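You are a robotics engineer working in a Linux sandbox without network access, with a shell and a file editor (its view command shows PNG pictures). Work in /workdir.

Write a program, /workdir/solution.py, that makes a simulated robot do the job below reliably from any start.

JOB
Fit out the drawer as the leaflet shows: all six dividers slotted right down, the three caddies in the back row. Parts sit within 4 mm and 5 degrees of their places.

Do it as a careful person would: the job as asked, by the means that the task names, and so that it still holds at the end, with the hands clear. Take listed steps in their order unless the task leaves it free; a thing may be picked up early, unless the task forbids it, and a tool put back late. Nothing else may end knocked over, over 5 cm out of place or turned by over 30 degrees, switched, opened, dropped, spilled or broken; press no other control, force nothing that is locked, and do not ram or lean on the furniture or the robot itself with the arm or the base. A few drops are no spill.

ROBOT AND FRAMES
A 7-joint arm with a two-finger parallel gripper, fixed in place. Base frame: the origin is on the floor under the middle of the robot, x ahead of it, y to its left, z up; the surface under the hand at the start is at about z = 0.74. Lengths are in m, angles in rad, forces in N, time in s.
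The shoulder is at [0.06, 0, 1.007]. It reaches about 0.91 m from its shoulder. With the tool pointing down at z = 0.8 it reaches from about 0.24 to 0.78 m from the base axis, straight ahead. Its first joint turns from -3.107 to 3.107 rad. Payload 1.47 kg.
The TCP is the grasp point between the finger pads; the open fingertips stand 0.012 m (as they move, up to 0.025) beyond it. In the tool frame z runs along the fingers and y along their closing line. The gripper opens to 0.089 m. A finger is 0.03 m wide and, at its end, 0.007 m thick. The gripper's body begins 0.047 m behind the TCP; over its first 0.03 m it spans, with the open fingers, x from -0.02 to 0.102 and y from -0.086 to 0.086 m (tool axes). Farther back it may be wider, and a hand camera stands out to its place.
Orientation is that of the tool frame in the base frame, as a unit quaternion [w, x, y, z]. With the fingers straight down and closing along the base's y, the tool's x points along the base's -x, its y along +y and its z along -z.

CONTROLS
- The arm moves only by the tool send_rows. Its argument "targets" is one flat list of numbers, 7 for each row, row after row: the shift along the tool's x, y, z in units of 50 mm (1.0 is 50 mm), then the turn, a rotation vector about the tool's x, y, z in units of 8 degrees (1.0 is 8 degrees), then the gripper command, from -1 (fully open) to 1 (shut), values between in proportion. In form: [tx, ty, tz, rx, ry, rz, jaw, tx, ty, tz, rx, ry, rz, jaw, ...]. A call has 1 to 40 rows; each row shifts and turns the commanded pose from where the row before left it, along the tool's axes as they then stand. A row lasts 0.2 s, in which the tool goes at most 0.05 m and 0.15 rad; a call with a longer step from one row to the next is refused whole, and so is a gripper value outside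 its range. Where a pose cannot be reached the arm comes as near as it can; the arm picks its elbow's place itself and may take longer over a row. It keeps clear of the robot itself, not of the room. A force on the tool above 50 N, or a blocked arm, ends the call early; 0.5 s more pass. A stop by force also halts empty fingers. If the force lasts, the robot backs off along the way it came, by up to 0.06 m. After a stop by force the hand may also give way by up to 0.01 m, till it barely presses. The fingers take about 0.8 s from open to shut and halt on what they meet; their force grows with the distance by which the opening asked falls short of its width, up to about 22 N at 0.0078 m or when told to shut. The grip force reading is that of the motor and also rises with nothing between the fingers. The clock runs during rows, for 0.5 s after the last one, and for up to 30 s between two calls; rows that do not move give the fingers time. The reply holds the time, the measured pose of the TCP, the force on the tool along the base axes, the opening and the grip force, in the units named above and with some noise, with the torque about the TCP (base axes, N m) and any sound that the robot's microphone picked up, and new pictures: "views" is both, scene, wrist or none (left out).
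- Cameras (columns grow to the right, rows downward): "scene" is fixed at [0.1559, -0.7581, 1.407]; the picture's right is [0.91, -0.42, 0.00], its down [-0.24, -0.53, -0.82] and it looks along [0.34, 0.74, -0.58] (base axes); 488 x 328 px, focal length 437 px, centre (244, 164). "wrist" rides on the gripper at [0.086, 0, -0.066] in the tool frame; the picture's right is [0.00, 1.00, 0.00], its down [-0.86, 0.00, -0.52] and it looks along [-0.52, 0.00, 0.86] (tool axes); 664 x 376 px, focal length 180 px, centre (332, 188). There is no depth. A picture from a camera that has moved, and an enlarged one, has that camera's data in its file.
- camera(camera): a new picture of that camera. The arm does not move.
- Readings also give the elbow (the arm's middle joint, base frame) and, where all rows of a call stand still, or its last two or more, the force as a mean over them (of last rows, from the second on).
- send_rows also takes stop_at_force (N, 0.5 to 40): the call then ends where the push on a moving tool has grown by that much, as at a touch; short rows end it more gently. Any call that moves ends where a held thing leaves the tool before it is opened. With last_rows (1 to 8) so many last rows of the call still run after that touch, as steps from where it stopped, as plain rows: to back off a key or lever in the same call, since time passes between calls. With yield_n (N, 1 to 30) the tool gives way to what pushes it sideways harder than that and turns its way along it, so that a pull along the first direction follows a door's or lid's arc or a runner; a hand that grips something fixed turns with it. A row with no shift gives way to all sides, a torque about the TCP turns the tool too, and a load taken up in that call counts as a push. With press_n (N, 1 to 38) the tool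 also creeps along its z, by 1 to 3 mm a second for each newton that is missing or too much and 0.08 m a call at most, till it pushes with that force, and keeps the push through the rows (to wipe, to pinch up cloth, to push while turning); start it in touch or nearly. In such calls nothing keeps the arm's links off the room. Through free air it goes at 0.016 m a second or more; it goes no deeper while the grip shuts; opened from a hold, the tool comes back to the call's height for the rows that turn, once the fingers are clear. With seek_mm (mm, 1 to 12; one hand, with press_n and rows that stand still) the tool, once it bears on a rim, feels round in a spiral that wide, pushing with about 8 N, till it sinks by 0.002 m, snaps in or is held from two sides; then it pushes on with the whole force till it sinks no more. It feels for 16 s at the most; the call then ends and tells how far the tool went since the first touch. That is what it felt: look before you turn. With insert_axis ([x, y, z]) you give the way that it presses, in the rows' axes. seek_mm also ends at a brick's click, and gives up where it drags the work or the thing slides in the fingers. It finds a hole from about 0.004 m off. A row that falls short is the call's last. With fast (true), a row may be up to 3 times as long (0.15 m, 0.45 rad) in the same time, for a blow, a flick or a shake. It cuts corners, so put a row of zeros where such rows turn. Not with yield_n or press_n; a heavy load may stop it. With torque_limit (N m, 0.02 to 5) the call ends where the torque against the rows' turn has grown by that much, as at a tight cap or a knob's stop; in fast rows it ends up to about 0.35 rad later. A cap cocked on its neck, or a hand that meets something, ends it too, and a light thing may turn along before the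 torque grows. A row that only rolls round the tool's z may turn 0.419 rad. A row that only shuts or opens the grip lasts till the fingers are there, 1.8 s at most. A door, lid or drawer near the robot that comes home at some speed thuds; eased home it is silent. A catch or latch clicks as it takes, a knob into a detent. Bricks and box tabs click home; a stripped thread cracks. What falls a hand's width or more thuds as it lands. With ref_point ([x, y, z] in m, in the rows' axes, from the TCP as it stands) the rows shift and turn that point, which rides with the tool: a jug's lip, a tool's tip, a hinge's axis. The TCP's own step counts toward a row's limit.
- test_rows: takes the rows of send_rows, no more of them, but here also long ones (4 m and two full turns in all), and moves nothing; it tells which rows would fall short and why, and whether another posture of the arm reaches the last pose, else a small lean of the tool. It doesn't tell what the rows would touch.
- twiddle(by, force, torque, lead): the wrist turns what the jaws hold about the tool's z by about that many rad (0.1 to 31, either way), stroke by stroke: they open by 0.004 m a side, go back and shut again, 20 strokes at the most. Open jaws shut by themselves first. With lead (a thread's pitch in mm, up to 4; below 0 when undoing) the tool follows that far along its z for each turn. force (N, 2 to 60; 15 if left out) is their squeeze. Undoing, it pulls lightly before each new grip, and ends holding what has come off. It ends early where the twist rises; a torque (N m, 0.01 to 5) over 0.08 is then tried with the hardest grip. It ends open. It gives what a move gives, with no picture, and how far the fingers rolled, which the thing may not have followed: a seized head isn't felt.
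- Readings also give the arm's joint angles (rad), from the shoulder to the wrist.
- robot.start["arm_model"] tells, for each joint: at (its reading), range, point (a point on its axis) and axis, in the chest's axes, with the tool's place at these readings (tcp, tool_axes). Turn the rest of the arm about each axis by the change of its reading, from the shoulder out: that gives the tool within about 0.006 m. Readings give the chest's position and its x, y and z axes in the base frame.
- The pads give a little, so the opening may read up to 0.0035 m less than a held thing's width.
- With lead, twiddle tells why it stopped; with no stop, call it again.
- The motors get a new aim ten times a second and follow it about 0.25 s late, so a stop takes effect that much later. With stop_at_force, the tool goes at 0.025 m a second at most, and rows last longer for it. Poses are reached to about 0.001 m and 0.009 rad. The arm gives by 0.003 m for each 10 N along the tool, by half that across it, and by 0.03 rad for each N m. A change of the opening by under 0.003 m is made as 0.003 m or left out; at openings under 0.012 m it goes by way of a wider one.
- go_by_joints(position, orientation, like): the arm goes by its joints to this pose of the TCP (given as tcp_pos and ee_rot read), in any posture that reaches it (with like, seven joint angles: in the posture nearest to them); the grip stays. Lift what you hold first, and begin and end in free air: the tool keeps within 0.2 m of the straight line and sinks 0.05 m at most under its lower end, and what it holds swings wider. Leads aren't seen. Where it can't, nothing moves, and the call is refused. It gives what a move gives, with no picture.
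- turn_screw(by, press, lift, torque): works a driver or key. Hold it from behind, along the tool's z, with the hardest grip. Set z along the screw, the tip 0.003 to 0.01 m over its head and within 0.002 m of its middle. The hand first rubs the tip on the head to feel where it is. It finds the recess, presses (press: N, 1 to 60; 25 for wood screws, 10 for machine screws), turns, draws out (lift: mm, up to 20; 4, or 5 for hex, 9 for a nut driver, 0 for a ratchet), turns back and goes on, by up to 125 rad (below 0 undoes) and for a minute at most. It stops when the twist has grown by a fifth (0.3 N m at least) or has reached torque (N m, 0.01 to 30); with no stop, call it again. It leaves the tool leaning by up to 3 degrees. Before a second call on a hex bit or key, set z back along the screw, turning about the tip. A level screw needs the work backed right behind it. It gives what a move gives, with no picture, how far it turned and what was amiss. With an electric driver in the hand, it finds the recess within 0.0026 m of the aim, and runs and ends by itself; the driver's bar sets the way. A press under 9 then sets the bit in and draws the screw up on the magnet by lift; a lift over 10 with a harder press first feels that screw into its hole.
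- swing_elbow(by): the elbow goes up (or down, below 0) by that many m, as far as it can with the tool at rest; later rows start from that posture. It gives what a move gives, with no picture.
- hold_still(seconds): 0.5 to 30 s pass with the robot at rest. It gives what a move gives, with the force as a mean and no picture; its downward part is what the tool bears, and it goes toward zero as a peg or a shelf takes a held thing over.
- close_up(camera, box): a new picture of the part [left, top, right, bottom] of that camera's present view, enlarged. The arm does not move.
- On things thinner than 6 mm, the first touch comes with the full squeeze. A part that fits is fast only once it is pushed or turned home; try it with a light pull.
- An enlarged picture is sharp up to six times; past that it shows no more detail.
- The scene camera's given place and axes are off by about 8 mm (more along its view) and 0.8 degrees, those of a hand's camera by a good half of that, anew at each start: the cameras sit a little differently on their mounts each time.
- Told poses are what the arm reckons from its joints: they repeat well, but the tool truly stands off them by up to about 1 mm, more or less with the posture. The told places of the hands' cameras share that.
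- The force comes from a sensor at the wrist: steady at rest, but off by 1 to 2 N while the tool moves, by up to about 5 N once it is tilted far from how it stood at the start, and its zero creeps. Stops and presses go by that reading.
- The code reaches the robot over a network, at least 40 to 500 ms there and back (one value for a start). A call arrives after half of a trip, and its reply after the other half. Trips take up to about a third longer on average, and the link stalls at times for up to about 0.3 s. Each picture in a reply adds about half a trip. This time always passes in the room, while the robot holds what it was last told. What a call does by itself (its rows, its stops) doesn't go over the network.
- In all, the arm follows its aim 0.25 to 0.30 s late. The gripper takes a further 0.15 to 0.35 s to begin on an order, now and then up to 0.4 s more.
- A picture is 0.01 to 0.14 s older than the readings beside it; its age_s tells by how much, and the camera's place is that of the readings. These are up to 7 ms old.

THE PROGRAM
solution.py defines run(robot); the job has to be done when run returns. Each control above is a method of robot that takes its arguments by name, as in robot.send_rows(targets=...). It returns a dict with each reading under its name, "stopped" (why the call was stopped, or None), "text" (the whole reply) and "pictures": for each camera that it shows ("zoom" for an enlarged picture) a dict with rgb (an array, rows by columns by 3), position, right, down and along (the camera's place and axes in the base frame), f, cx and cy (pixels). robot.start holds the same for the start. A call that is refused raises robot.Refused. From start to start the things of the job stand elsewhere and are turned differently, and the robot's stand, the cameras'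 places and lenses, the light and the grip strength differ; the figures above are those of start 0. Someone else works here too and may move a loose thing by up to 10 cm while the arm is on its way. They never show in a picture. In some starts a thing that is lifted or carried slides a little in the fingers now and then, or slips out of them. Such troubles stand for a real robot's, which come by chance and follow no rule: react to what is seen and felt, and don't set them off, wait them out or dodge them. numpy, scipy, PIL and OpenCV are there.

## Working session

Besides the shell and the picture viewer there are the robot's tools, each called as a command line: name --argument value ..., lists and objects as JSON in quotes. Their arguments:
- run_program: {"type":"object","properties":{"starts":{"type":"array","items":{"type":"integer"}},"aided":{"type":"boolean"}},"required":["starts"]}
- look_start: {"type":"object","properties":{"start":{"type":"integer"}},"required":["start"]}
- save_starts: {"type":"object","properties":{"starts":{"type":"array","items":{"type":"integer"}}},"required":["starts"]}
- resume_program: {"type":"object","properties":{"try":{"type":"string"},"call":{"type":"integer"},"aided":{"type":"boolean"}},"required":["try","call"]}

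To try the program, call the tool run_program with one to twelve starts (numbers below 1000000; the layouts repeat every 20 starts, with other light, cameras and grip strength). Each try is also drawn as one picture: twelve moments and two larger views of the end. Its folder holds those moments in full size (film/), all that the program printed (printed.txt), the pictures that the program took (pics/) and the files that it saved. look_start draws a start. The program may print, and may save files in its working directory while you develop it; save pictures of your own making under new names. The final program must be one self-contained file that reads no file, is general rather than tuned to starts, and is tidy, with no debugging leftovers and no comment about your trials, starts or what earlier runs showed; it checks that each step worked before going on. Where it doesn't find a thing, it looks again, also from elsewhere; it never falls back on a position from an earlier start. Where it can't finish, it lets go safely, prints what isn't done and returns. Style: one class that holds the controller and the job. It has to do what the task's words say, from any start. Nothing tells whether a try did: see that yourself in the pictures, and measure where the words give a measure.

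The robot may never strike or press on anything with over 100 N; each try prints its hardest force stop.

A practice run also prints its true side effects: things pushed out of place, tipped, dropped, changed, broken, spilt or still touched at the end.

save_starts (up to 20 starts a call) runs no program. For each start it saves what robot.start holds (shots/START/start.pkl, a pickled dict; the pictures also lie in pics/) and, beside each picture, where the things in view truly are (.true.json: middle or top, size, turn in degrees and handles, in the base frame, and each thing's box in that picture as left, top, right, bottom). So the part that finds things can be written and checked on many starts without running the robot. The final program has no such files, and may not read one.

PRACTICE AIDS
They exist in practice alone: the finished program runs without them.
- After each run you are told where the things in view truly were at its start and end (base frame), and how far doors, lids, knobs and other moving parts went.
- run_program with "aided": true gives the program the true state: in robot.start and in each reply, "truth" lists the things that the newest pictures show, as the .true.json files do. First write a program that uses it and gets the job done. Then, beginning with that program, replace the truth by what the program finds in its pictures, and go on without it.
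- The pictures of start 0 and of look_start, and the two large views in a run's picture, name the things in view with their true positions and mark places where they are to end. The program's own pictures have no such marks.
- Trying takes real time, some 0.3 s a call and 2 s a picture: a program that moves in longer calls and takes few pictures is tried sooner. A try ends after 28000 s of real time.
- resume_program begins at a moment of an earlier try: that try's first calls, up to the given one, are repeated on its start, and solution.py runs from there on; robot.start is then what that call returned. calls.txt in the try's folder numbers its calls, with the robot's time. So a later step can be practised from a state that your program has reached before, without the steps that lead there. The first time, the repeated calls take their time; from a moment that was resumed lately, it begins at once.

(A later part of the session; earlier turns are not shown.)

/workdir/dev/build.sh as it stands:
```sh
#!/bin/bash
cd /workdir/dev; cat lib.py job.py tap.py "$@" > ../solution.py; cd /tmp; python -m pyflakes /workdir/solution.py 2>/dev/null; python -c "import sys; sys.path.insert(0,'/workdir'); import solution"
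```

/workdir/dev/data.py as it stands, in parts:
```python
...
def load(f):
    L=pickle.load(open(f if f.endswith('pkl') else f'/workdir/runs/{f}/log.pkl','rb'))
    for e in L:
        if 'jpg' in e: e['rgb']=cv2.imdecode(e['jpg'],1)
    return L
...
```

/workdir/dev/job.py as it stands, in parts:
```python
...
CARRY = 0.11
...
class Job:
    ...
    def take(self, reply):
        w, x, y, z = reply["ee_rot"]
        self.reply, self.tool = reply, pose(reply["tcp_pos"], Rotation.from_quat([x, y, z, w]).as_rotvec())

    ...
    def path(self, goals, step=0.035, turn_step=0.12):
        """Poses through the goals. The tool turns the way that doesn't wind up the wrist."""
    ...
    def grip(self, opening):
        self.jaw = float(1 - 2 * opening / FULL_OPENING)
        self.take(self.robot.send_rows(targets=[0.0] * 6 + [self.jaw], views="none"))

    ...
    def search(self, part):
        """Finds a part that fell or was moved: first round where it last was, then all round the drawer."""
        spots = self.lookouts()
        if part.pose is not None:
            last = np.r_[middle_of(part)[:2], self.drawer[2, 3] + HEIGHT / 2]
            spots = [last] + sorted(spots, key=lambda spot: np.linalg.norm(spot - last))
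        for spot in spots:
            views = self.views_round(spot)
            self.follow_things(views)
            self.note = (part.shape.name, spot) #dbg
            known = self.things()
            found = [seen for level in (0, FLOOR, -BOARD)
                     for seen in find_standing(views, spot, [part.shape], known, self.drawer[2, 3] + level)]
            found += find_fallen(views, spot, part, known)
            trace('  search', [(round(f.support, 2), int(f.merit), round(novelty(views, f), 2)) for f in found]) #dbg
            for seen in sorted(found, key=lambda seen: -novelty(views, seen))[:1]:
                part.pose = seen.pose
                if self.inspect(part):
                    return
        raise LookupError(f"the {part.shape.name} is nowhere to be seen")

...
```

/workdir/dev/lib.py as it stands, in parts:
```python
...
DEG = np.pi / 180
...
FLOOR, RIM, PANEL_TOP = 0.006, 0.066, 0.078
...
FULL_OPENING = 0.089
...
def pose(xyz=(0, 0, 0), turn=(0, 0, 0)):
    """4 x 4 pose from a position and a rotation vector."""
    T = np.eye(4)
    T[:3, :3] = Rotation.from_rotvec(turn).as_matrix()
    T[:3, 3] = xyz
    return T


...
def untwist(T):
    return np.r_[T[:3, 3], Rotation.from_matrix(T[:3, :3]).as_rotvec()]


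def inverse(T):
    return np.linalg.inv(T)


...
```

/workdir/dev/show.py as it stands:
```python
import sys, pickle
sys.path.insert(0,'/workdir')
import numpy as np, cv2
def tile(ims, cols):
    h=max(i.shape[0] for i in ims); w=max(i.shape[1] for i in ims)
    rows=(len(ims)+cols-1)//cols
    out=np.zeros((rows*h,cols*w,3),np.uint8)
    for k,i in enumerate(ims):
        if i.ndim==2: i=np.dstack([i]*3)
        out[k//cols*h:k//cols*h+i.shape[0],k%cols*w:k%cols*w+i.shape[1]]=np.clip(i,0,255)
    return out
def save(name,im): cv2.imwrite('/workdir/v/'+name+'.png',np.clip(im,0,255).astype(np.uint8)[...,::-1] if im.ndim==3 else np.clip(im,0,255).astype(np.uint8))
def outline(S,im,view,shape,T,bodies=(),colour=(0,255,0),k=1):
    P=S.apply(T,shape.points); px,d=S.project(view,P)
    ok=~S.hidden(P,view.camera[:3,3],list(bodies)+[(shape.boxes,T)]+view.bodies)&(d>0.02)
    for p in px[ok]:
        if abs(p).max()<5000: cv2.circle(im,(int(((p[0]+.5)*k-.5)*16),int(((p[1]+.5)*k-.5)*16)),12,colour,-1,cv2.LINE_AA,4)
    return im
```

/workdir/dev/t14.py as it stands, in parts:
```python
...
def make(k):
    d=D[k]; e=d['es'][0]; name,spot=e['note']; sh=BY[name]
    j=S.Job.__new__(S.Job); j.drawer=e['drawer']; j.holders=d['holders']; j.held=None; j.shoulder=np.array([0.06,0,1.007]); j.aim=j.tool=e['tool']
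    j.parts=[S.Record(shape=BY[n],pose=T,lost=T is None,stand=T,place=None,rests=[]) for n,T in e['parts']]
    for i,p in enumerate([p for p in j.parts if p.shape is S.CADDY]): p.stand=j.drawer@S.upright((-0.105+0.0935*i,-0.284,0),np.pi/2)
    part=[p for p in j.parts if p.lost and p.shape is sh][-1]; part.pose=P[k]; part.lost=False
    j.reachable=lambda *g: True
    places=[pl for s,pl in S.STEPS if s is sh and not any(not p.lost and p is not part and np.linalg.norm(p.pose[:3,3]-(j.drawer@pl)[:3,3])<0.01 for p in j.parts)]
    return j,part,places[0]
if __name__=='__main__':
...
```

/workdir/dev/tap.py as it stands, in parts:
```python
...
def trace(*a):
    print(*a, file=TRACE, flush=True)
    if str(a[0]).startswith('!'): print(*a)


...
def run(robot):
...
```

```bash
cd /workdir/dev; sed -i 's/    return j,part,places\[0\]/    return j,part,(places or [pl for s,pl in S.STEPS if s is sh])[0]/; s/-0.105+0.0935\*i/-0.128+0.116*i/' t14.py; python t14.py $(seq 9 33) | cut -c1-190
```

```text
9 middle divider mid [ 12. -34.  60.] x [ 0.62 -0.65  0.44] z [ 0.79  0.51 -0.34]
        rescue cost 176 rest 150 [153.     0.01  69.22] w 56 open 0.064 tilts [23, 15] tcp [-13.64 -19.26  28.  ] z [-0.26  0.97  0.  ]
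        rescue cost 54 rest 0 [ 20.   145.    66.06] w 6 open 0.038 tilts [45, 0] tcp [ 0.   0.  58.5] z [ 0.  0. -1.]
        plan middle divider 27 [21.   0.  44.5] lean 0
10 short divider mid [-58.  93.  34.] x [ 0.   -1.   -0.01] z [ 0.   -0.01  1.  ]
        plan short divider 14 [ 0.   0.  44.5] lean 0
11 caddy mid [97. -7. 99.] x [ 0.91 -0.15 -0.39] z [0.42 0.25 0.87]
        rescue cost -13 rest 0 [ -12.   -284.      0.08] w 6 open 0.014 tilts [19, 15] tcp [ 2.46  0.   68.82] z [ 0.26  0.   -0.97]
        plan caddy 3 [ 0.  0. 73.] lean 0
12 full-width divider mid [22.  7. 66.] x [-0.17  0.99  0.02] z [-0.99 -0.17 -0.02]
        rescue cost 41 rest 0 [125.     0.    66.17] w 6 open 0.035 tilts [61, 15] tcp [-2.46  0.   46.82] z [-0.26 -0.   -0.97]
        plan full-width divider 129 [ 0.   0.  44.5] lean 0
13 short divider mid [-82.  88.  41.] x [-0.74 -0.08  0.66] z [-0.11  0.99  0.  ]
      NO WAY 1.3s
14 caddy mid [82.  5. 62.] x [ 1.    0.08 -0.  ] z [-0.06  0.82  0.57]
        rescue cost 4 rest 0 [ -12.   -284.      0.04] w 6 open 0.014 tilts [55, 0] tcp [ 0.   0.  68.5] z [ 0.  0. -1.]
        plan caddy 4 [ 0.  0. 73.] lean 0
15 long divider mid [-1. 47. 34.] x [-1.  0.  0.] z [ 0. -0.  1.]
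        plan long divider 0 [ 0.   0.  44.5] lean 0
16 short divider mid [-20. -81.   9.] x [0.07 1.   0.01] z [ 1.   -0.07 -0.02]
        rescue cost 165 rest 150 [ 19.99 173.    69.11] w 56 open 0.064 tilts [1, 0] tcp [ 0.   19.83 28.  ] z [ 0. -1.  0.]
        rescue cost 40 rest 0 [ 20.   145.    66.08] w 6 open 0.05 tilts [45, 0] tcp [ 0.   0.  46.5] z [ 0.  0. -1.]
        plan short divider 11 [ 0.   0.  44.5] lean 0
17 caddy mid [-18. -93.  58.] x [ 0.  -0.8  0.6] z [0.  0.6 0.8]
        rescue cost -12 rest 0 [ -12.   -284.      0.07] w 6 open 0.014 tilts [22, 15] tcp [-2.46  0.   68.82] z [-0.26 -0.   -0.97]
        plan caddy 1 [ 0.  0. 73.] lean 0
18 short divider mid [  50. -161.   27.] x [ 1. -0.  0.] z [-0.    0.29  0.96]
      NO WAY 2.3s
19 caddy mid [ 63.  -6. 101.] x [ 0.92 -0.4   0.  ] z [-0. -0.  1.]
        plan caddy 0 [ 0.  0. 73.] lean 0
20 caddy mid [-103. -343.   25.] x [ 0.    0.07 -1.  ] z [ 0.09 -0.99 -0.07]
        rescue cost 41 rest 0 [ 0.   47.   62.04] w 6 open 0.023 tilts [37, 60] tcp [-9.77  0.   56.9 ] z [ 0.87  0.   -0.5 ]
        plan caddy 7 [ 0.  0. 73.] lean 0
21 full-width divider mid [80. 18. 67.] x [-0.19 -0.98 -0.02] z [ 0.98 -0.19  0.01]
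        rescue cost 165 rest 150 [ 20.   117.    69.05] w 56 open 0.064 tilts [1, 0] tcp [  0.   -19.83  28.  ] z [0. 1. 0.]
        rescue cost 40 rest 0 [ 20.   145.    66.05] w 6 open 0.05 tilts [45, 0] tcp [ 0.   0.  46.5] z [ 0.  0. -1.]
        plan full-width divider 7 [ 0.   0.  44.5] lean 0
22 short divider mid [ 20. -51.  69.] x [ 0.73 -0.68  0.06] z [0.68 0.73 0.08]
        rescue cost 44 rest 0 [ 20.   145.    66.02] w 6 open 0.05 tilts [41, 0] tcp [-18.    0.   46.5] z [ 0.  0. -1.]
        plan short divider 11 [ 0.   0.  44.5] lean 0
23 caddy mid [  50. -249.   40.] x [ 0.28 -0.01  0.96] z [ 0.17 -0.98 -0.05]
        rescue cost 57 rest 0 [ -12.   -284.      0.02] w 6 open 0.02 tilts [32, 60] tcp [20.17  0.   79.25] z [-0.87 -0.   -0.5 ]
        plan caddy 4 [ 0.  0. 73.] lean 0
24 long divider mid [-0. 47. 34.] x [ 1. -0.  0.] z [-0. -0.  1.]
        plan long divider 0 [ 0.   0.  44.5] lean 0
25 short divider mid [-58.  86.  49.] x [-0.   -0.93  0.36] z [0.   0.36 0.93]
        rescue cost -17 rest 0 [125.     0.    66.01] w 6 open 0.014 tilts [6, 15] tcp [-2.46  0.   46.82] z [-0.26 -0.   -0.97]
        plan short divider 18 [ 0.   0.  44.5] lean 0
26 caddy mid [  25. -254.   40.] x [ 0.3   0.16 -0.94] z [ 0.44 -0.9  -0.01]
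        rescue cost 26 rest 0 [-0.   47.   62.02] w 6 open 0.014 tilts [36, 60] tcp [-9.77  0.   56.9 ] z [ 0.87  0.   -0.5 ]
        plan caddy 6 [ 0.  0. 73.] lean 0
27 full-width divider mid [-1. 68. 69.] x [-0.78  0.62  0.  ] z [-0.62 -0.78 -0.01]
        rescue cost 57 rest 0 [-124.     -0.     66.08] w 6 open 0.05 tilts [45, 15] tcp [-38.46   0.    46.82] z [-0.26 -0.   -0.97]
        plan full-width divider 11 [ 0.   0.  44.5] lean 0
28 short divider mid [-8. -7.  8.] x [ 1.   -0.02 -0.  ] z [-0.02 -1.   -0.01]
      NO WAY 0.4s
29 caddy mid [  -5. -263.   47.] x [-0.16  0.94  0.29] z [ 0.   -0.29  0.96]
        rescue cost -16 rest 0 [ 0.   47.   62.02] w 6 open 0.014 tilts [3, 15] tcp [-2.46  0.   68.82] z [-0.26 -0.   -0.97]
        plan caddy 7 [ 0.  0. 73.] lean 0
30 short divider mid [-59.  82.  51.] x [-0.   -0.92  0.4 ] z [-0.    0.4   0.92]
        rescue cost -17 rest 0 [ 20.   145.    66.14] w 6 open 0.014 tilts [8, 15] tcp [-2.46  0.   46.82] z [-0.26 -0.   -0.97]
        plan short divider 34 [ 0.   0.  44.5] lean 0
31 caddy mid [ 68.  19. 101.] x [ 0.95 -0.31  0.  ] z [-0. -0.  1.]
        plan caddy 1 [ 0.  0. 73.] lean 0
32 caddy mid [ 119. -180.   39.] x [-0.01  1.   -0.  ] z [-0.  0.  1.]
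        plan caddy 6 [ 0.  0. 73.] lean 0
33 caddy mid [ -69. -317.   27.] x [-0. -0. -1.] z [-0.12 -0.99  0.  ]
        rescue cost 19 rest 0 [-128.  -284.     0.1] w 6 open 0.014 tilts [45, 45] tcp [-11.28   0.    71.28] z [ 0.71  0.   -0.71]
        plan caddy 3 [ 0.  0. 73.] lean 0
```

```bash
cd /workdir/dev; cat > drop2.py <<'EOF'


def MAIN(job):
    rng = np.random.default_rng(int(job.robot.start['pictures']['scene']['rgb'].sum()))
    plain, dropped = job.insert, []

    def insert(goal):
        part = job.held.part
        if any(p is part for p in dropped) or rng.random() > P_DROP.get(part.shape.name, 0.6):
            dropped.append(part)
            return plain(goal)
        dropped.append(part)
        end = job.drawer @ goal @ pose((0, 0, CARRY - FLOOR)) @ inverse(job.held.pose)
        poses = job.path([job.aim, end])
        n = int(rng.integers(0, len(poses)))
        poses = (poses + [end, end])[:n + 3]
        jaw = float(1 - 2 * 0.014 / FULL_OPENING)
        rows = [np.r_[untwist(inverse(a) @ b) / ([0.05] * 3 + [8 * DEG] * 3), jaw if i >= n else 1.0] for i, (a, b) in enumerate(zip(poses, poses[1:]))]
        job.take(job.robot.send_rows(targets=np.ravel(rows).tolist(), views="none")); job.aim = job.tool.copy()
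        job.grip(0)
        trace('!DROP', part.shape.name, job.robot.calls, job.reply['time'])
        raise RuntimeError('dropped')
    job.insert = insert
    job.run()


P_DROP = {'short divider': 0.3}
EOF
./build.sh drop2.py
```

```text
(no output)
```

run_program --starts '[5,7,8,11]' --aided true

```text
start 5: the program ran to its end; ended at 297 s after 158 calls; force stops 0; side effects: none; picture: runs/022_start5/film.png
truly, at the start (base frame, m): long divider middle [0.4, 0.272, 0.777], turned 0.0 degrees; long divider middle [0.4, 0.232, 0.777], turned 0.0 degrees; full-width divider middle [0.4, 0.192, 0.777], turned 0.0 degrees; middle divider middle [0.4, -0.185, 0.777], turned 0.0 degrees; short divider middle [0.325, -0.22, 0.777], turned 0.0 degrees; short divider middle [0.475, -0.22, 0.777], turned 0.0 degrees; oak caddy middle [0.284, -0.279, 0.788], turned 0.0 degrees; oak caddy middle [0.4, -0.279, 0.788], turned 0.0 degrees; oak caddy middle [0.516, -0.279, 0.788], turned 0.0 degrees; grooved drawer middle [0.394, 0.005, 0.788], turned -90.0 degrees; parts board middle [0.4, -0.01, 0.751], turned -90.0 degrees; drawer leaflet middle [0.735, -0.089, 0.873], turned -87.0 degrees
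truly, at the end (base frame, m): long divider middle [0.413, -0.042, 0.783], turned 0.0 degrees; long divider middle [0.412, 0.053, 0.783], turned 0.0 degrees; full-width divider middle [0.432, 0.168, 0.777], turned -179.0 degrees; middle divider middle [0.4, -0.185, 0.777], turned 0.0 degrees; short divider middle [0.325, -0.22, 0.777], turned 0.0 degrees; short divider middle [0.475, -0.22, 0.777], turned 0.0 degrees; oak caddy middle [0.284, -0.279, 0.788], turned 0.0 degrees; oak caddy middle [0.4, -0.279, 0.788], turned 0.0 degrees; oak caddy middle [0.516, -0.279, 0.788], turned 0.0 degrees; orange t-shirt middle [0.421, 0.428, 0.757], its own corners (two of the hem, then the upper outer ends) [[0.296, 0.386, 0.742], [0.256, 0.417, 0.742], [0.377, 0.5, 0.741], [0.349, 0.502, 0.741]], the middle of its top edge [0.533, 0.407, 0.742], 25% lying open; grooved drawer middle [0.394, 0.005, 0.788], turned -90.0 degrees; parts board middle [0.4, -0.01, 0.751], turned -90.0 degrees; drawer leaflet middle [0.735, -0.089, 0.873], turned -87.0 degrees; folded orange t-shirt middle [0.757, 0.471, 0.769], turned 1.0 degrees; folded orange t-shirt middle [0.752, 0.465, 0.75], turned -1.0 degrees
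!DROP long divider 69 123.5
! trouble 123.5 long divider dropped
!DROP full-width divider 120 203.7
! trouble 203.7 full-width divider dropped
Stopped: the fingers can't get at the full-width divider. Not put in: full-width divider, middle divider, short divider, short divider, caddy, caddy, caddy.
! end: calls 158 pics 58 time 296.5 cpu 73

start 7: the program ran to its end; ended at 244 s after 117 calls; force stops 0; side effects: none; picture: runs/022_start7/film.png
truly, at the start (base frame, m): long divider middle [0.337, 0.511, 0.777], turned 45.0 degrees; long divider middle [0.366, 0.483, 0.777], turned 45.0 degrees; full-width divider middle [0.394, 0.454, 0.777], turned 45.0 degrees; middle divider middle [0.661, 0.188, 0.777], turned 45.0 degrees; short divider middle [0.632, 0.11, 0.777], turned 45.0 degrees; short divider middle [0.738, 0.216, 0.777], turned 45.0 degrees; oak caddy middle [0.645, 0.04, 0.788], turned 45.0 degrees; oak caddy middle [0.727, 0.122, 0.788], turned 45.0 degrees; oak caddy middle [0.809, 0.204, 0.788], turned 45.0 degrees; grooved drawer middle [0.522, 0.318, 0.788], turned -45.0 degrees; parts board middle [0.537, 0.311, 0.751], turned -45.0 degrees
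truly, at the end (base frame, m): long divider middle [0.409, 0.445, 0.777], turned 45.0 degrees; long divider middle [0.501, 0.364, 0.783], turned -135.0 degrees; full-width divider middle [0.394, 0.454, 0.777], turned 45.0 degrees; middle divider middle [0.661, 0.188, 0.777], turned 45.0 degrees; short divider middle [0.632, 0.11, 0.777], turned 45.0 degrees; short divider middle [0.738, 0.216, 0.777], turned 45.0 degrees; oak caddy middle [0.645, 0.04, 0.788], turned 45.0 degrees; oak caddy middle [0.727, 0.122, 0.788], turned 45.0 degrees; oak caddy middle [0.809, 0.204, 0.788], turned 45.0 degrees; orange t-shirt middle [0.242, 0.635, 0.757], its own corners (two of the hem, then the upper outer ends) [[0.183, 0.518, 0.742], [0.133, 0.511, 0.742], [0.16, 0.656, 0.741], [0.139, 0.637, 0.741]], the middle of its top edge [0.336, 0.7, 0.742], 25% lying open; grooved drawer middle [0.522, 0.318, 0.788], turned -45.0 degrees; parts board middle [0.537, 0.311, 0.751], turned -45.0 degrees
!DROP long divider 39 89.8
! trouble 89.8 long divider dropped
!DROP long divider 105 207.1
! trouble 207.1 long divider dropped
Stopped: the fingers can't get at the long divider. Not put in: long divider, full-width divider, middle divider, short divider, short divider, caddy, caddy, caddy.
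! end: calls 117 pics 42 time 243.5 cpu 61

start 8: the program ran to its end; ended at 398 s after 244 calls; force stops 0; side effects: none; picture: runs/022_start8/film.png
truly, at the start (base frame, m): long divider middle [0.161, 0.546, 0.777], turned 45.0 degrees; long divider middle [0.189, 0.518, 0.777], turned 45.0 degrees; full-width divider middle [0.217, 0.49, 0.777], turned 45.0 degrees; middle divider middle [0.484, 0.223, 0.777], turned 45.0 degrees; short divider middle [0.456, 0.145, 0.777], turned 45.0 degrees; short divider middle [0.562, 0.252, 0.777], turned 45.0 degrees; oak caddy middle [0.468, 0.075, 0.788], turned 45.0 degrees; oak caddy middle [0.55, 0.157, 0.788], turned 45.0 degrees; oak caddy middle [0.632, 0.239, 0.788], turned 45.0 degrees; grooved drawer middle [0.345, 0.353, 0.788], turned -45.0 degrees; parts board middle [0.36, 0.347, 0.751], turned -45.0 degrees; orange t-shirt middle [0.065, 0.671, 0.757], its own corners (two of the hem, then the upper outer ends) [[0.006, 0.553, 0.742], [-0.044, 0.547, 0.742], [-0.017, 0.691, 0.741], [-0.038, 0.673, 0.741]], the middle of its top edge [0.159, 0.735, 0.742], 25% lying open
truly, at the end (base frame, m): long divider middle [0.391, 0.333, 0.783], turned 45.0 degrees; long divider middle [0.325, 0.399, 0.783], turned 45.0 degrees; full-width divider middle [0.399, 0.407, 0.783], turned 135.0 degrees; middle divider middle [0.325, 0.399, 0.783], turned -45.0 degrees; short divider middle [0.228, 0.37, 0.794], turned -161.0 degrees; short divider middle [0.562, 0.252, 0.777], turned 45.0 degrees; oak caddy middle [0.468, 0.075, 0.788], turned 45.0 degrees; oak caddy middle [0.55, 0.157, 0.788], turned 45.0 degrees; oak caddy middle [0.632, 0.239, 0.788], turned 45.0 degrees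; grooved drawer middle [0.345, 0.353, 0.788], turned -45.0 degrees; parts board middle [0.36, 0.347, 0.751], turned -45.0 degrees; orange t-shirt middle [0.065, 0.671, 0.757], its own corners (two of the hem, then the upper outer ends) [[0.006, 0.553, 0.742], [-0.044, 0.547, 0.742], [-0.017, 0.691, 0.741], [-0.038, 0.673, 0.741]], the middle of its top edge [0.159, 0.735, 0.742], 25% lying open
!DROP long divider 69 109.7
! trouble 109.7 long divider dropped
!DROP middle divider 165 244.2
! trouble 244.2 middle divider dropped
!DROP short divider 232 372.6
! trouble 372.6 short divider dropped
Stopped: the fingers can't get at the short divider. Not put in: short divider, short divider, caddy, caddy, caddy.
! end: calls 244 pics 85 time 398.3 cpu 68

start 11: the program ran to its end; ended at 236 s after 91 calls; force stops 0; side effects: none; picture: runs/022_start11/film.png
truly, at the start (base frame, m): long divider middle [0.196, 0.582, 0.777], turned 45.0 degrees; long divider middle [0.224, 0.553, 0.777], turned 45.0 degrees; full-width divider middle [0.253, 0.525, 0.777], turned 45.0 degrees; middle divider middle [0.519, 0.259, 0.777], turned 45.0 degrees; short divider middle [0.491, 0.181, 0.777], turned 45.0 degrees; short divider middle [0.597, 0.287, 0.777], turned 45.0 degrees; oak caddy middle [0.504, 0.11, 0.788], turned 45.0 degrees; oak caddy middle [0.586, 0.192, 0.788], turned 45.0 degrees; oak caddy middle [0.668, 0.274, 0.788], turned 45.0 degrees; grooved drawer middle [0.38, 0.388, 0.788], turned -45.0 degrees; parts board middle [0.396, 0.382, 0.751], turned -45.0 degrees
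truly, at the end (base frame, m): long divider middle [0.196, 0.582, 0.777], turned 45.0 degrees; long divider middle [0.266, 0.516, 0.776], turned 45.0 degrees; full-width divider middle [0.252, 0.526, 0.777], turned 45.0 degrees; middle divider middle [0.519, 0.259, 0.777], turned 45.0 degrees; short divider middle [0.491, 0.181, 0.777], turned 45.0 degrees; short divider middle [0.597, 0.287, 0.777], turned 45.0 degrees; oak caddy middle [0.504, 0.11, 0.788], turned 45.0 degrees; oak caddy middle [0.586, 0.192, 0.788], turned 45.0 degrees; oak caddy middle [0.668, 0.274, 0.788], turned 45.0 degrees; orange t-shirt middle [0.101, 0.706, 0.757], its own corners (two of the hem, then the upper outer ends) [[0.042, 0.588, 0.742], [-0.008, 0.582, 0.742], [0.019, 0.726, 0.741], [-0.002, 0.708, 0.741]], the middle of its top edge [0.195, 0.77, 0.742], 25% lying open; grooved drawer middle [0.38, 0.388, 0.788], turned -45.0 degrees; parts board middle [0.396, 0.382, 0.751], turned -45.0 degrees
!DROP long divider 39 89.5
! trouble 89.5 long divider dropped
! trouble 135.8 long divider the fingers met something on their way to the long divider
! trouble 162.5 long divider the fingers met something on their way to the long divider
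! trouble 189.3 long divider the fingers met something on their way to the long divider
! trouble 216.4 long divider the fingers met something on their way to the long divider
Stopped: the fingers can't get at the long divider. Not put in: long divider, long divider, full-width divider, middle divider, short divider, short divider, caddy, caddy, caddy.
! end: calls 91 pics 29 time 235.8 cpu 55
```

```bash
cd /workdir/runs; for s in 5 7 8 11; do echo == $s; grep -E "^!|rescue|search|shut|lifted|set down|inspect|test_rows|plan" 022_start$s/trace.txt | cut -c1-200 | awk 'c[substr($0,1,20)]++<40' | tail -32; done
```

```text
== 5
  inspect [-0.02 -0.24 -0.35 -2.05  2.06  0.03] 0.94 304 at [-12.38 227.05   0.13] tilt 0
  plan long divider 1 [ 0.   0.  44.5] lean 0
  inspect [-0.26  0.24  0.07  4.05 -1.51  1.31] 0.89 256 at [-0.26 47.24  6.07] tilt 0
  inspect [-0.08  0.21 -0.54  1.29 -0.53 -0.11] 0.93 290 at [-12.27 266.84  -0.12] tilt 0
  plan long divider 1 [ 0.   0.  44.5] lean 0
!DROP long divider 69 123.5
! trouble 123.5 long divider dropped
  search [(np.float64(0.91), 450, np.float64(1.01)), (np.float64(0.91), 448, np.float64(1.01)), (np.float64(0.8), 225, np.float64(0.59)), (np.float64(0.81), 283, np.float64(0.62)), (np.float64(0.91), 
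  inspect [ 0.16  0.22  0.32  2.05 -0.89 -0.65] 0.87 285 at [-12.62  81.52  41.3 ] tilt 14
  plan long divider 0 [ 0.   0.  44.5] lean 0
  inspect [-0.89 -0.35  0.03 -4.92  1.41 -0.19] 0.87 251 at [  0.89 -46.65   6.03] tilt 0
  inspect [ 0.24  0.54  0.47  4.53 -0.61  0.32] 0.98 275 at [-12.32 186.69   0.09] tilt 0
  plan full-width divider 8 [ 0.   0.  44.5] lean 0
!DROP full-width divider 120 203.7
! trouble 203.7 full-width divider dropped
  search [(np.float64(0.92), 601, np.float64(1.34)), (np.float64(0.92), 606, np.float64(1.34)), (np.float64(0.92), 598, np.float64(1.34)), (np.float64(0.92), 606, np.float64(1.34)), (np.float64(0.92),
  inspect [ 0.15  1.2  -0.7  42.59 -0.41  0.85] 0.83 236 at [51.28  9.74 67.75] tilt 88
    test_rows every row is in reach
  rescue cost 164 rest 150 [ 20.   117.    69.03] w 56 open 0.064 tilts [2, 0] tcp [18.   -9.33 28.  ] z [0. 1. 0.]
    shut 0.056 [0.6, 0.4, 3.1]
    lifted 0.056 [0.4, 0.2, -0.6]
    set down [ 0.02 -0.25 -0.13] 0.0557 [0.6, 0.3, 0.0]
  inspect [ -5.31   4.     5.39 -48.03  -7.17  -9.38] 0.35 98 at [ 14.69 122.39  65.03] tilt 93
  search [(np.float64(0.86), 362, np.float64(0.74))]
  inspect [-0.16 -0.16  0.16 -2.16  1.96  1.06] 0.80 213 at [ 19.86 153.17  53.76] tilt 162
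! end: calls 158 pics 58 time 296.5 cpu 73
== 7
  inspect [-0.35  0.13 -0.32 -0.63 -0.52  0.09] 0.95 316 at [-12.   227.1   -0.27] tilt 0
  plan long divider 0 [ 0.   0.  44.5] lean 0
!DROP long divider 39 89.8
! trouble 89.8 long divider dropped
  search [(np.float64(0.87), 424, np.float64(0.92)), (np.float64(0.71), 235, np.float64(0.72)), (np.float64(0.82), 264, np.float64(0.61)), (np.float64(0.88), 427, np.float64(0.92)), (np.float64(0.87),
  inspect [-0.1   0.23  0.06  3.59  2.33  1.19] 0.83 265 at [-12.08  99.17  41.84] tilt 16
    test_rows every row is in reach
  rescue cost -18 rest 0 [ 20.   145.    66.01] w 6 open 0.014 tilts [16, 0] tcp [ 0.   0.  46.5] z [ 0.  0. -1.]
    shut 0.0059 [-1.3, 0.6, 0.2]
    lifted 0.0059 [-1.2, 0.4, -0.8]
    set down [ 0.11 -0.02 -0.11] 0.0059 [0.6, 0.2, 0.4]
  inspect [0.1  0.88 0.74 3.29 1.56 5.05] 0.82 285 at [ 20.1  145.88  66.75] tilt 0
  plan long divider 0 [ 0.   0.  44.5] lean 0
  inspect [-0.36  0.41  0.1   2.44 -2.3   0.65] 0.87 270 at [-0.36 47.41  6.1 ] tilt 0
  inspect [ 0.04  0.33 -0.27  5.05 -0.2  -0.67] 0.95 317 at [-11.9  267.25  -0.17] tilt 0
  plan long divider 0 [ 0.   0.  44.5] lean 0
!DROP long divider 105 207.1
! trouble 207.1 long divider dropped
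  search [(np.float64(0.75), 237, np.float64(0.48)), (np.float64(0.83), 331, np.float64(0.75)), (np.float64(0.83), 328, np.float64(0.75)), (np.float64(0.77), 201, np.float64(0.44))]
  inspect [ 0.19  2.35 -0.06 43.45 -2.09 -0.44] 0.92 287 at [ -8.62 169.9    0.44] tilt 0
! end: calls 117 pics 42 time 243.5 cpu 61
== 8
    test_rows every row is in reach
  rescue cost -7 rest 0 [ 20.   145.    66.42] w 6 open 0.014 tilts [42, 0] tcp [ 0.   0.  46.5] z [ 0.  0. -1.]
    shut 0.0061 [0.4, 0.4, 0.3]
    lifted 0.0061 [0.0, 0.2, -0.3]
    set down [ 1.24  0.28 -0.37] 0.0061 [-0.3, 0.1, 0.2]
  inspect [ 1.5   0.35  0.33  1.22 -0.74 -4.21] 0.92 321 at [ 21.5  145.35  66.75] tilt 0
  plan long divider 0 [ 0.   0.  44.5] lean 0
  inspect [-0.26  0.14  0.59  5.57 -2.53 -0.37] 0.88 270 at [ -0.26 -46.86   6.59] tilt 0
  inspect [-0.26  0.04 -0.22 -0.77 -0.09 -0.35] 0.99 294 at [-12.86 186.77  -0.08] tilt 0
  plan full-width divider 7 [ 0.   0.  44.5] lean 0
  inspect [-0.26 -0.52 -0.01 -0.21 -0.59  0.03] 0.99 233 at [57.48  0.26  5.99] tilt 0
  inspect [-0.31 -0.16  0.51 -0.01  0.78 -0.17] 0.99 264 at [ -11.74 -190.58    0.03] tilt 0
  plan middle divider 30 [21.   0.  44.5] lean 0
!DROP middle divider 165 244.2
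! trouble 244.2 middle divider dropped
  search [(np.float64(0.86), 315, np.float64(0.76)), (np.float64(0.85), 313, np.float64(0.76)), (np.float64(0.85), 313, np.float64(0.76)), (np.float64(0.85), 313, np.float64(0.76)), (np.float64(0.86),
  inspect [-0.04  0.23  0.09 12.8   0.15  0.51] 0.87 289 at [ -11.17 -115.7    41.37] tilt 87
    test_rows every row is in reach
  rescue cost 81 rest 0 [ 20.   145.    66.33] w 6 open 0.05 tilts [36, 30] tcp [90.95  0.   37.77] z [-0.5  -0.   -0.87]
    shut 0.0266 [-3.7, -1.5, 15.5]
    lifted 0.0112 [0.8, -2.9, 1.1]
    set down [-1.01 -1.53  6.22] 0.0061 [-0.1, -0.9, 1.2]
  inspect [-7.19 -1.16 -0.32 -0.09  3.41 -6.66] 0.95 265 at [ 27.19 146.16  66.01] tilt 0
  plan middle divider 53 [21.   0.  44.5] lean 0
  inspect [-0.56 -0.4   0.32 -0.52  1.2  -4.67] 0.98 204 at [-0.4  46.26  6.32] tilt 0
  inspect [-0.04  0.47 -0.37  4.81  0.53 -1.56] 0.98 180 at [ -86.69 -225.24   -0.2 ] tilt 0
  plan short divider 11 [ 0.   0.  44.5] lean 0
!DROP short divider 232 372.6
! trouble 372.6 short divider dropped
  search [(np.float64(0.9), 233, np.float64(0.41)), (np.float64(0.89), 230, np.float64(0.41)), (np.float64(0.9), 233, np.float64(0.41)), (np.float64(0.73), 134, np.float64(0.32)), (np.float64(0.77), 1
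  inspect [ 0.06 -0.05  0.05 -1.56 -1.54 -4.19] 0.93 202 at [-96.52  68.82  51.39] tilt 104
! end: calls 244 pics 85 time 398.3 cpu 68
== 11
  inspect [ 0.24 -0.3   0.11 -3.97 -0.62 -0.7 ] 0.94 311 at [-12.35 227.25   0.26] tilt 0
  plan long divider 1 [ 0.   0.  44.5] lean 0
!DROP long divider 39 89.5
! trouble 89.5 long divider dropped
  search [(np.float64(0.91), 344, np.float64(0.52))]
  inspect [ 0.02 -0.17  0.04  2.95  1.44 -1.3 ] 0.88 184 at [ -9.02 160.56   0.56] tilt 25
    test_rows every row is in reach
  rescue cost 33 rest 0 [ 20.   145.    66.24] w 6 open 0.024 tilts [5, 0] tcp [ 0.   0.  65.5] z [ 0.  0. -1.]
   stop 54 134.3 MAIN/do_step/rescue/take_hold/move stopped in row 3: the force on the tool changed by as much a []
! trouble 135.8 long divider the fingers met something on their way to the long divider
  inspect [  0.11   0.06   0.12 -17.37  -1.93   1.53] 0.86 183 at [ -9.13 160.56   0.69] tilt 24
    test_rows every row is in reach
  rescue cost 33 rest 0 [ 20.   145.    66.24] w 6 open 0.024 tilts [6, 0] tcp [ 0.   0.  65.5] z [ 0.  0. -1.]
   stop 64 161.0 MAIN/do_step/rescue/take_hold/move stopped in row 3: the force on the tool changed by as much a []
! trouble 162.5 long divider the fingers met something on their way to the long divider
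  inspect [ 0.03 -0.37 -0.78 13.69  1.4  -0.47] 0.88 186 at [ -9.16 160.57  -0.17] tilt 25
    test_rows every row is in reach
  rescue cost 33 rest 0 [ 20.   145.    66.24] w 6 open 0.024 tilts [5, 0] tcp [ 0.   0.  65.5] z [ 0.  0. -1.]
   stop 74 187.8 MAIN/do_step/rescue/take_hold/move stopped in row 3: the force on the tool changed by as much a []
! trouble 189.3 long divider the fingers met something on their way to the long divider
  inspect [-0.03  0.37  0.55 -8.74 -1.22  0.58] 0.87 186 at [ -9.14 160.47   0.49] tilt 24
    test_rows every row is in reach
  rescue cost 33 rest 0 [ 20.   145.    66.24] w 6 open 0.024 tilts [6, 0] tcp [ 0.   0.  65.5] z [ 0.  0. -1.]
   stop 84 214.9 MAIN/do_step/rescue/take_hold/move stopped in row 3: the force on the tool changed by as much a []
! trouble 216.4 long divider the fingers met something on their way to the long divider
  inspect [ -0.07  -0.12   0.3  -21.42   0.66  -0.26] 0.88 193 at [ -9.07 160.7    0.71] tilt 23
! end: calls 91 pics 29 time 235.8 cpu 55
```

```bash
cd /workdir/dev; cat > pics.py <<'EOF'
"""pics.py run sel... : tile pictures by index (negative from end) or by call range a:b"""
from data import *
ims=[]
for arg in sys.argv[1:]:
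    if not (arg[0].isdigit() and '_' in arg):
        if ':' in arg:
            a,b=map(int,arg.split(':')); es=[e for e in L if a<=e['call']<=b]
        else: es=[L[int(arg)]]
        for e in es:
            im=cv2.imdecode(e['jpg'],1).copy(); cv2.putText(im,'%s c%d %s'%(run[-7:],e['call'],e['tag'][-28:]),(4,14),0,0.45,(255,255,0),1); ims.append(im)
    else:
        run=arg; L=pickle.load(open(f'/workdir/runs/{arg}/log.pkl','rb'))
save('a',tile(ims,3 if len(ims)!=4 else 2))
EOF
python pics.py 022_start5 -8 -7 -6 -2 022_start7 -3 -1 022_start8 -3 -1 022_start11 -1
```

```text
(no output)
```

View /workdir/v/a.png

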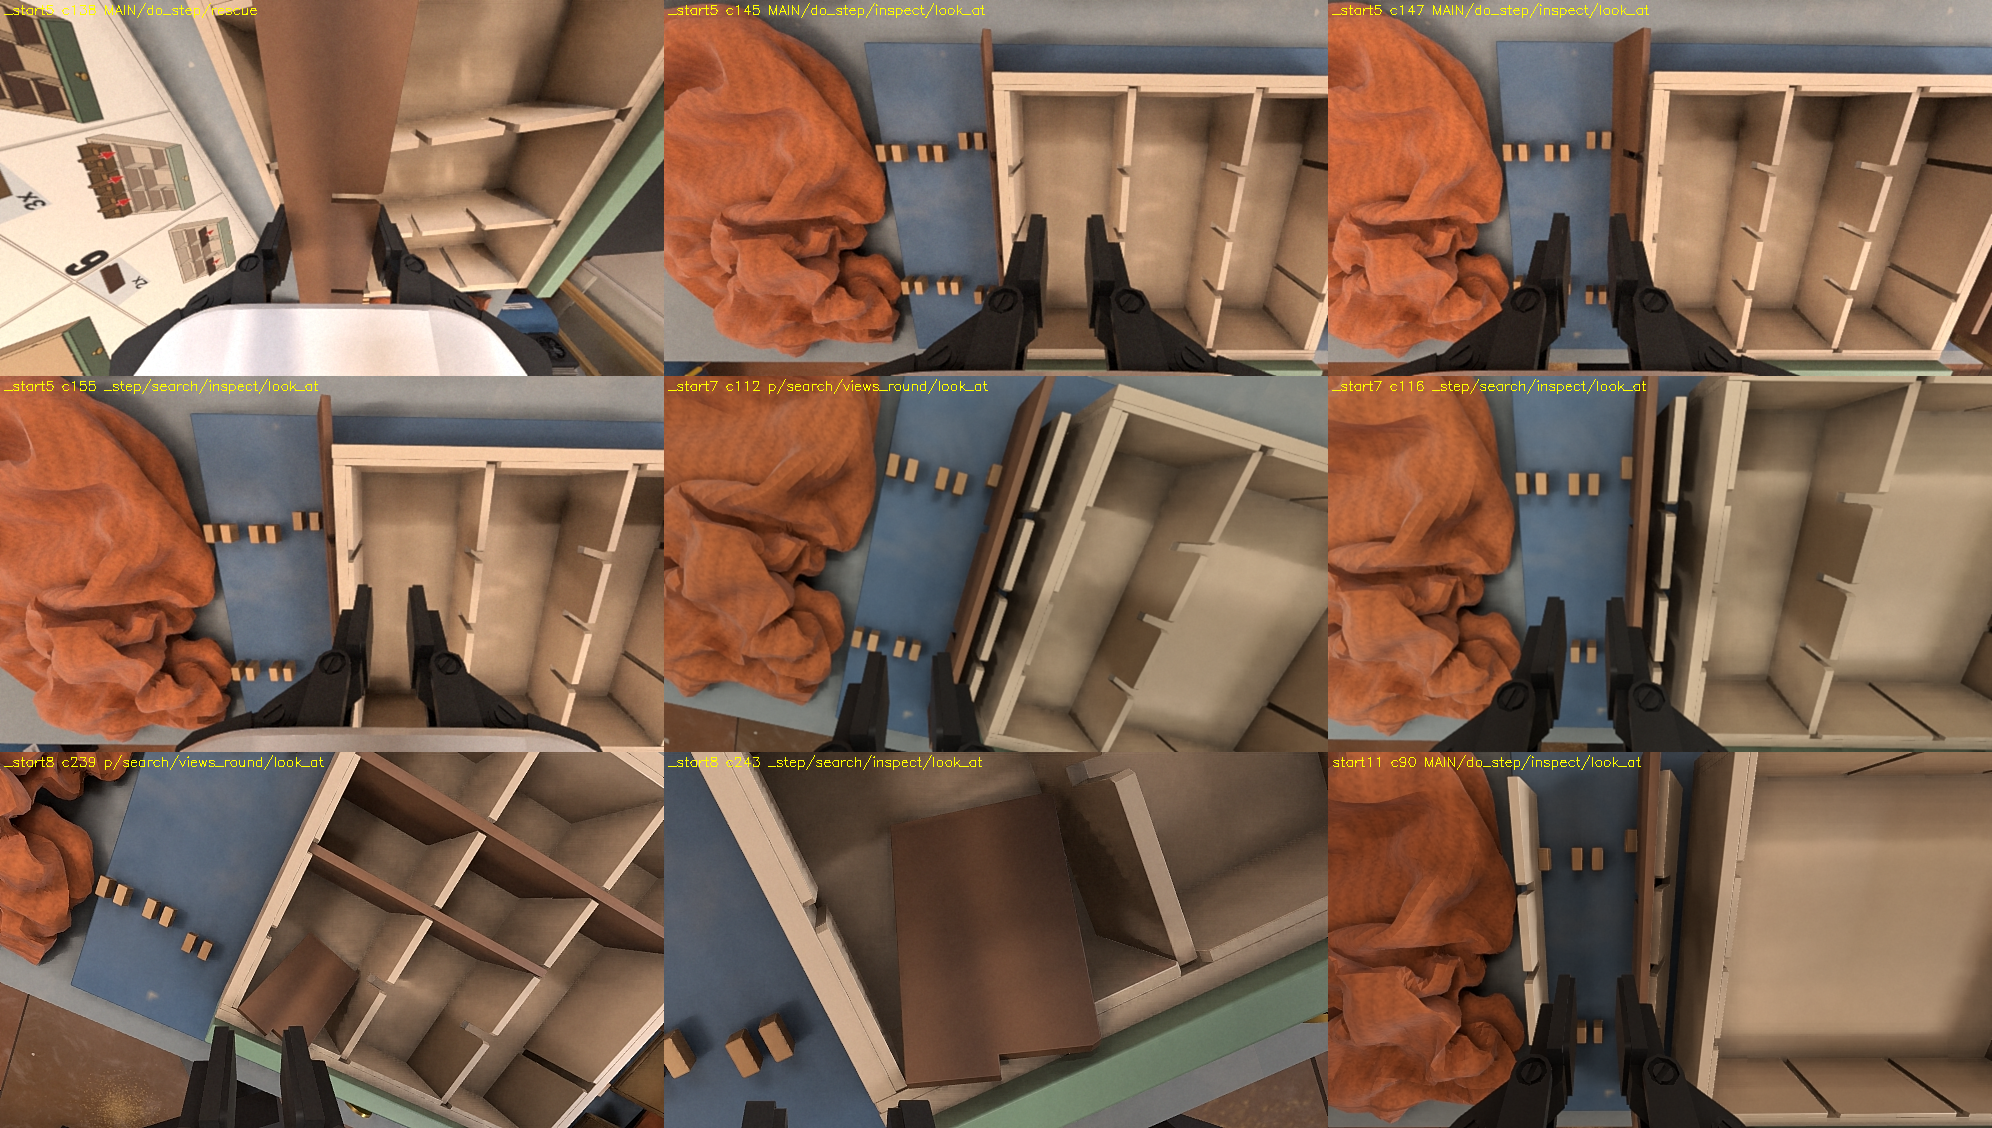

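```bash
cd /workdir/runs; grep -H -E "left the tool|slipped out" 01*/trace.txt 01*/printed.txt 2>/dev/null | grep -v "trouble.*left the tool" | cut -c1-170 | head -40; echo; grep -H "trouble" 01[3-8]*/printed.txt | cut -c1-120 | grep -v "slid in" | head -40
```

```text
017_start6/trace.txt:   stop 67 113.0 MAIN/do_step/pick_up/travel/move stopped in row 3: the held thing left the tool; the commande []
018_start6/trace.txt:   stop 280 375.7 MAIN/do_step/insert/travel/move stopped in row 7: the held thing left the tool; the commande ['heard: thud']
013_start1/printed.txt:reply: stopped in row 3: the held thing left the tool; the commanded pose is now the measured one ['time: 103.3', 'force: [0.2, -0.4, 0.4]', 'openi
013_start10/printed.txt:reply: stopped in row 1: the held thing left the tool; the commanded pose is now the measured one ['time: 443.1', 'force: [0.2, 0.1, 0.0]', 'openi
013_start10/printed.txt:reply: stopped in row 5: the held thing left the tool; the commanded pose is now the measured one ['time: 550.0', 'force: [-0.6, 0.4, 0.3]', 'open
013_start14/printed.txt:reply: stopped in row 5: the held thing left the tool; the commanded pose is now the measured one ['time: 296.5', 'force: [-0.4, 0.4, 0.4]', 'open
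013_start9/printed.txt:reply: stopped in row 1: the held thing left the tool; the commanded pose is now the measured one ['time: 203.9', 'force: [0.4, 0.4, 0.1]', 'openin

014_start3/printed.txt:trouble move caddy
017_start6/printed.txt:! trouble 113.0 long divider stopped in row 3: the held thing left the tool; the commanded pose i
017_start6/printed.txt:! trouble 176.7 long divider the long divider doesn't go in
017_start6/printed.txt:! trouble 205.2 long divider the long divider sits badly in the fingers
017_start6/printed.txt:! trouble 358.0 full-width divider the full-width divider doesn't go in
017_start6/printed.txt:! trouble 493.6 full-width divider the full-width divider doesn't go in
017_start6/printed.txt:! trouble 570.7 full-width divider the full-width divider doesn't go in
017_start6/printed.txt:! trouble 590.6 full-width divider the full-width divider sits badly in the fingers
017_start6/printed.txt:! trouble 665.3 full-width divider the full-width divider doesn't go in
017_start6/printed.txt:! trouble 741.4 full-width divider the full-width divider doesn't go in
017_start7/printed.txt:! trouble 128.6 long divider the long divider doesn't go in
017_start7/printed.txt:! trouble 334.1 full-width divider the full-width divider doesn't go in
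017_start7/printed.txt:! trouble 346.9 full-width divider the arm fell short
017_start7/printed.txt:! trouble 353.1 full-width divider the arm fell short
017_start7/printed.txt:! trouble 359.6 full-width divider the arm fell short
017_start7/printed.txt:! trouble 366.1 full-width divider the arm fell short
017_start7/printed.txt:! trouble 372.4 full-width divider the arm fell short
017_start7/printed.txt:! trouble 378.7 full-width divider the arm fell short
017_start7/printed.txt:! trouble 384.9 full-width divider the arm fell short
018_start6/printed.txt:! trouble 375.7 caddy stopped in row 7: the held thing left the tool; the commanded pose is now t
```

```bash
cd /workdir/dev; sed -i "s/trace('  search', \[(round(f.support, 2), int(f.merit), round(novelty(views, f), 2)) for f in found\])/trace('  search', ['%.2f %d %.2f' % (f.support, f.merit, novelty(views, f)) for f in found][:5])/" job.py; ./build.sh
```

```text
(no output)
```

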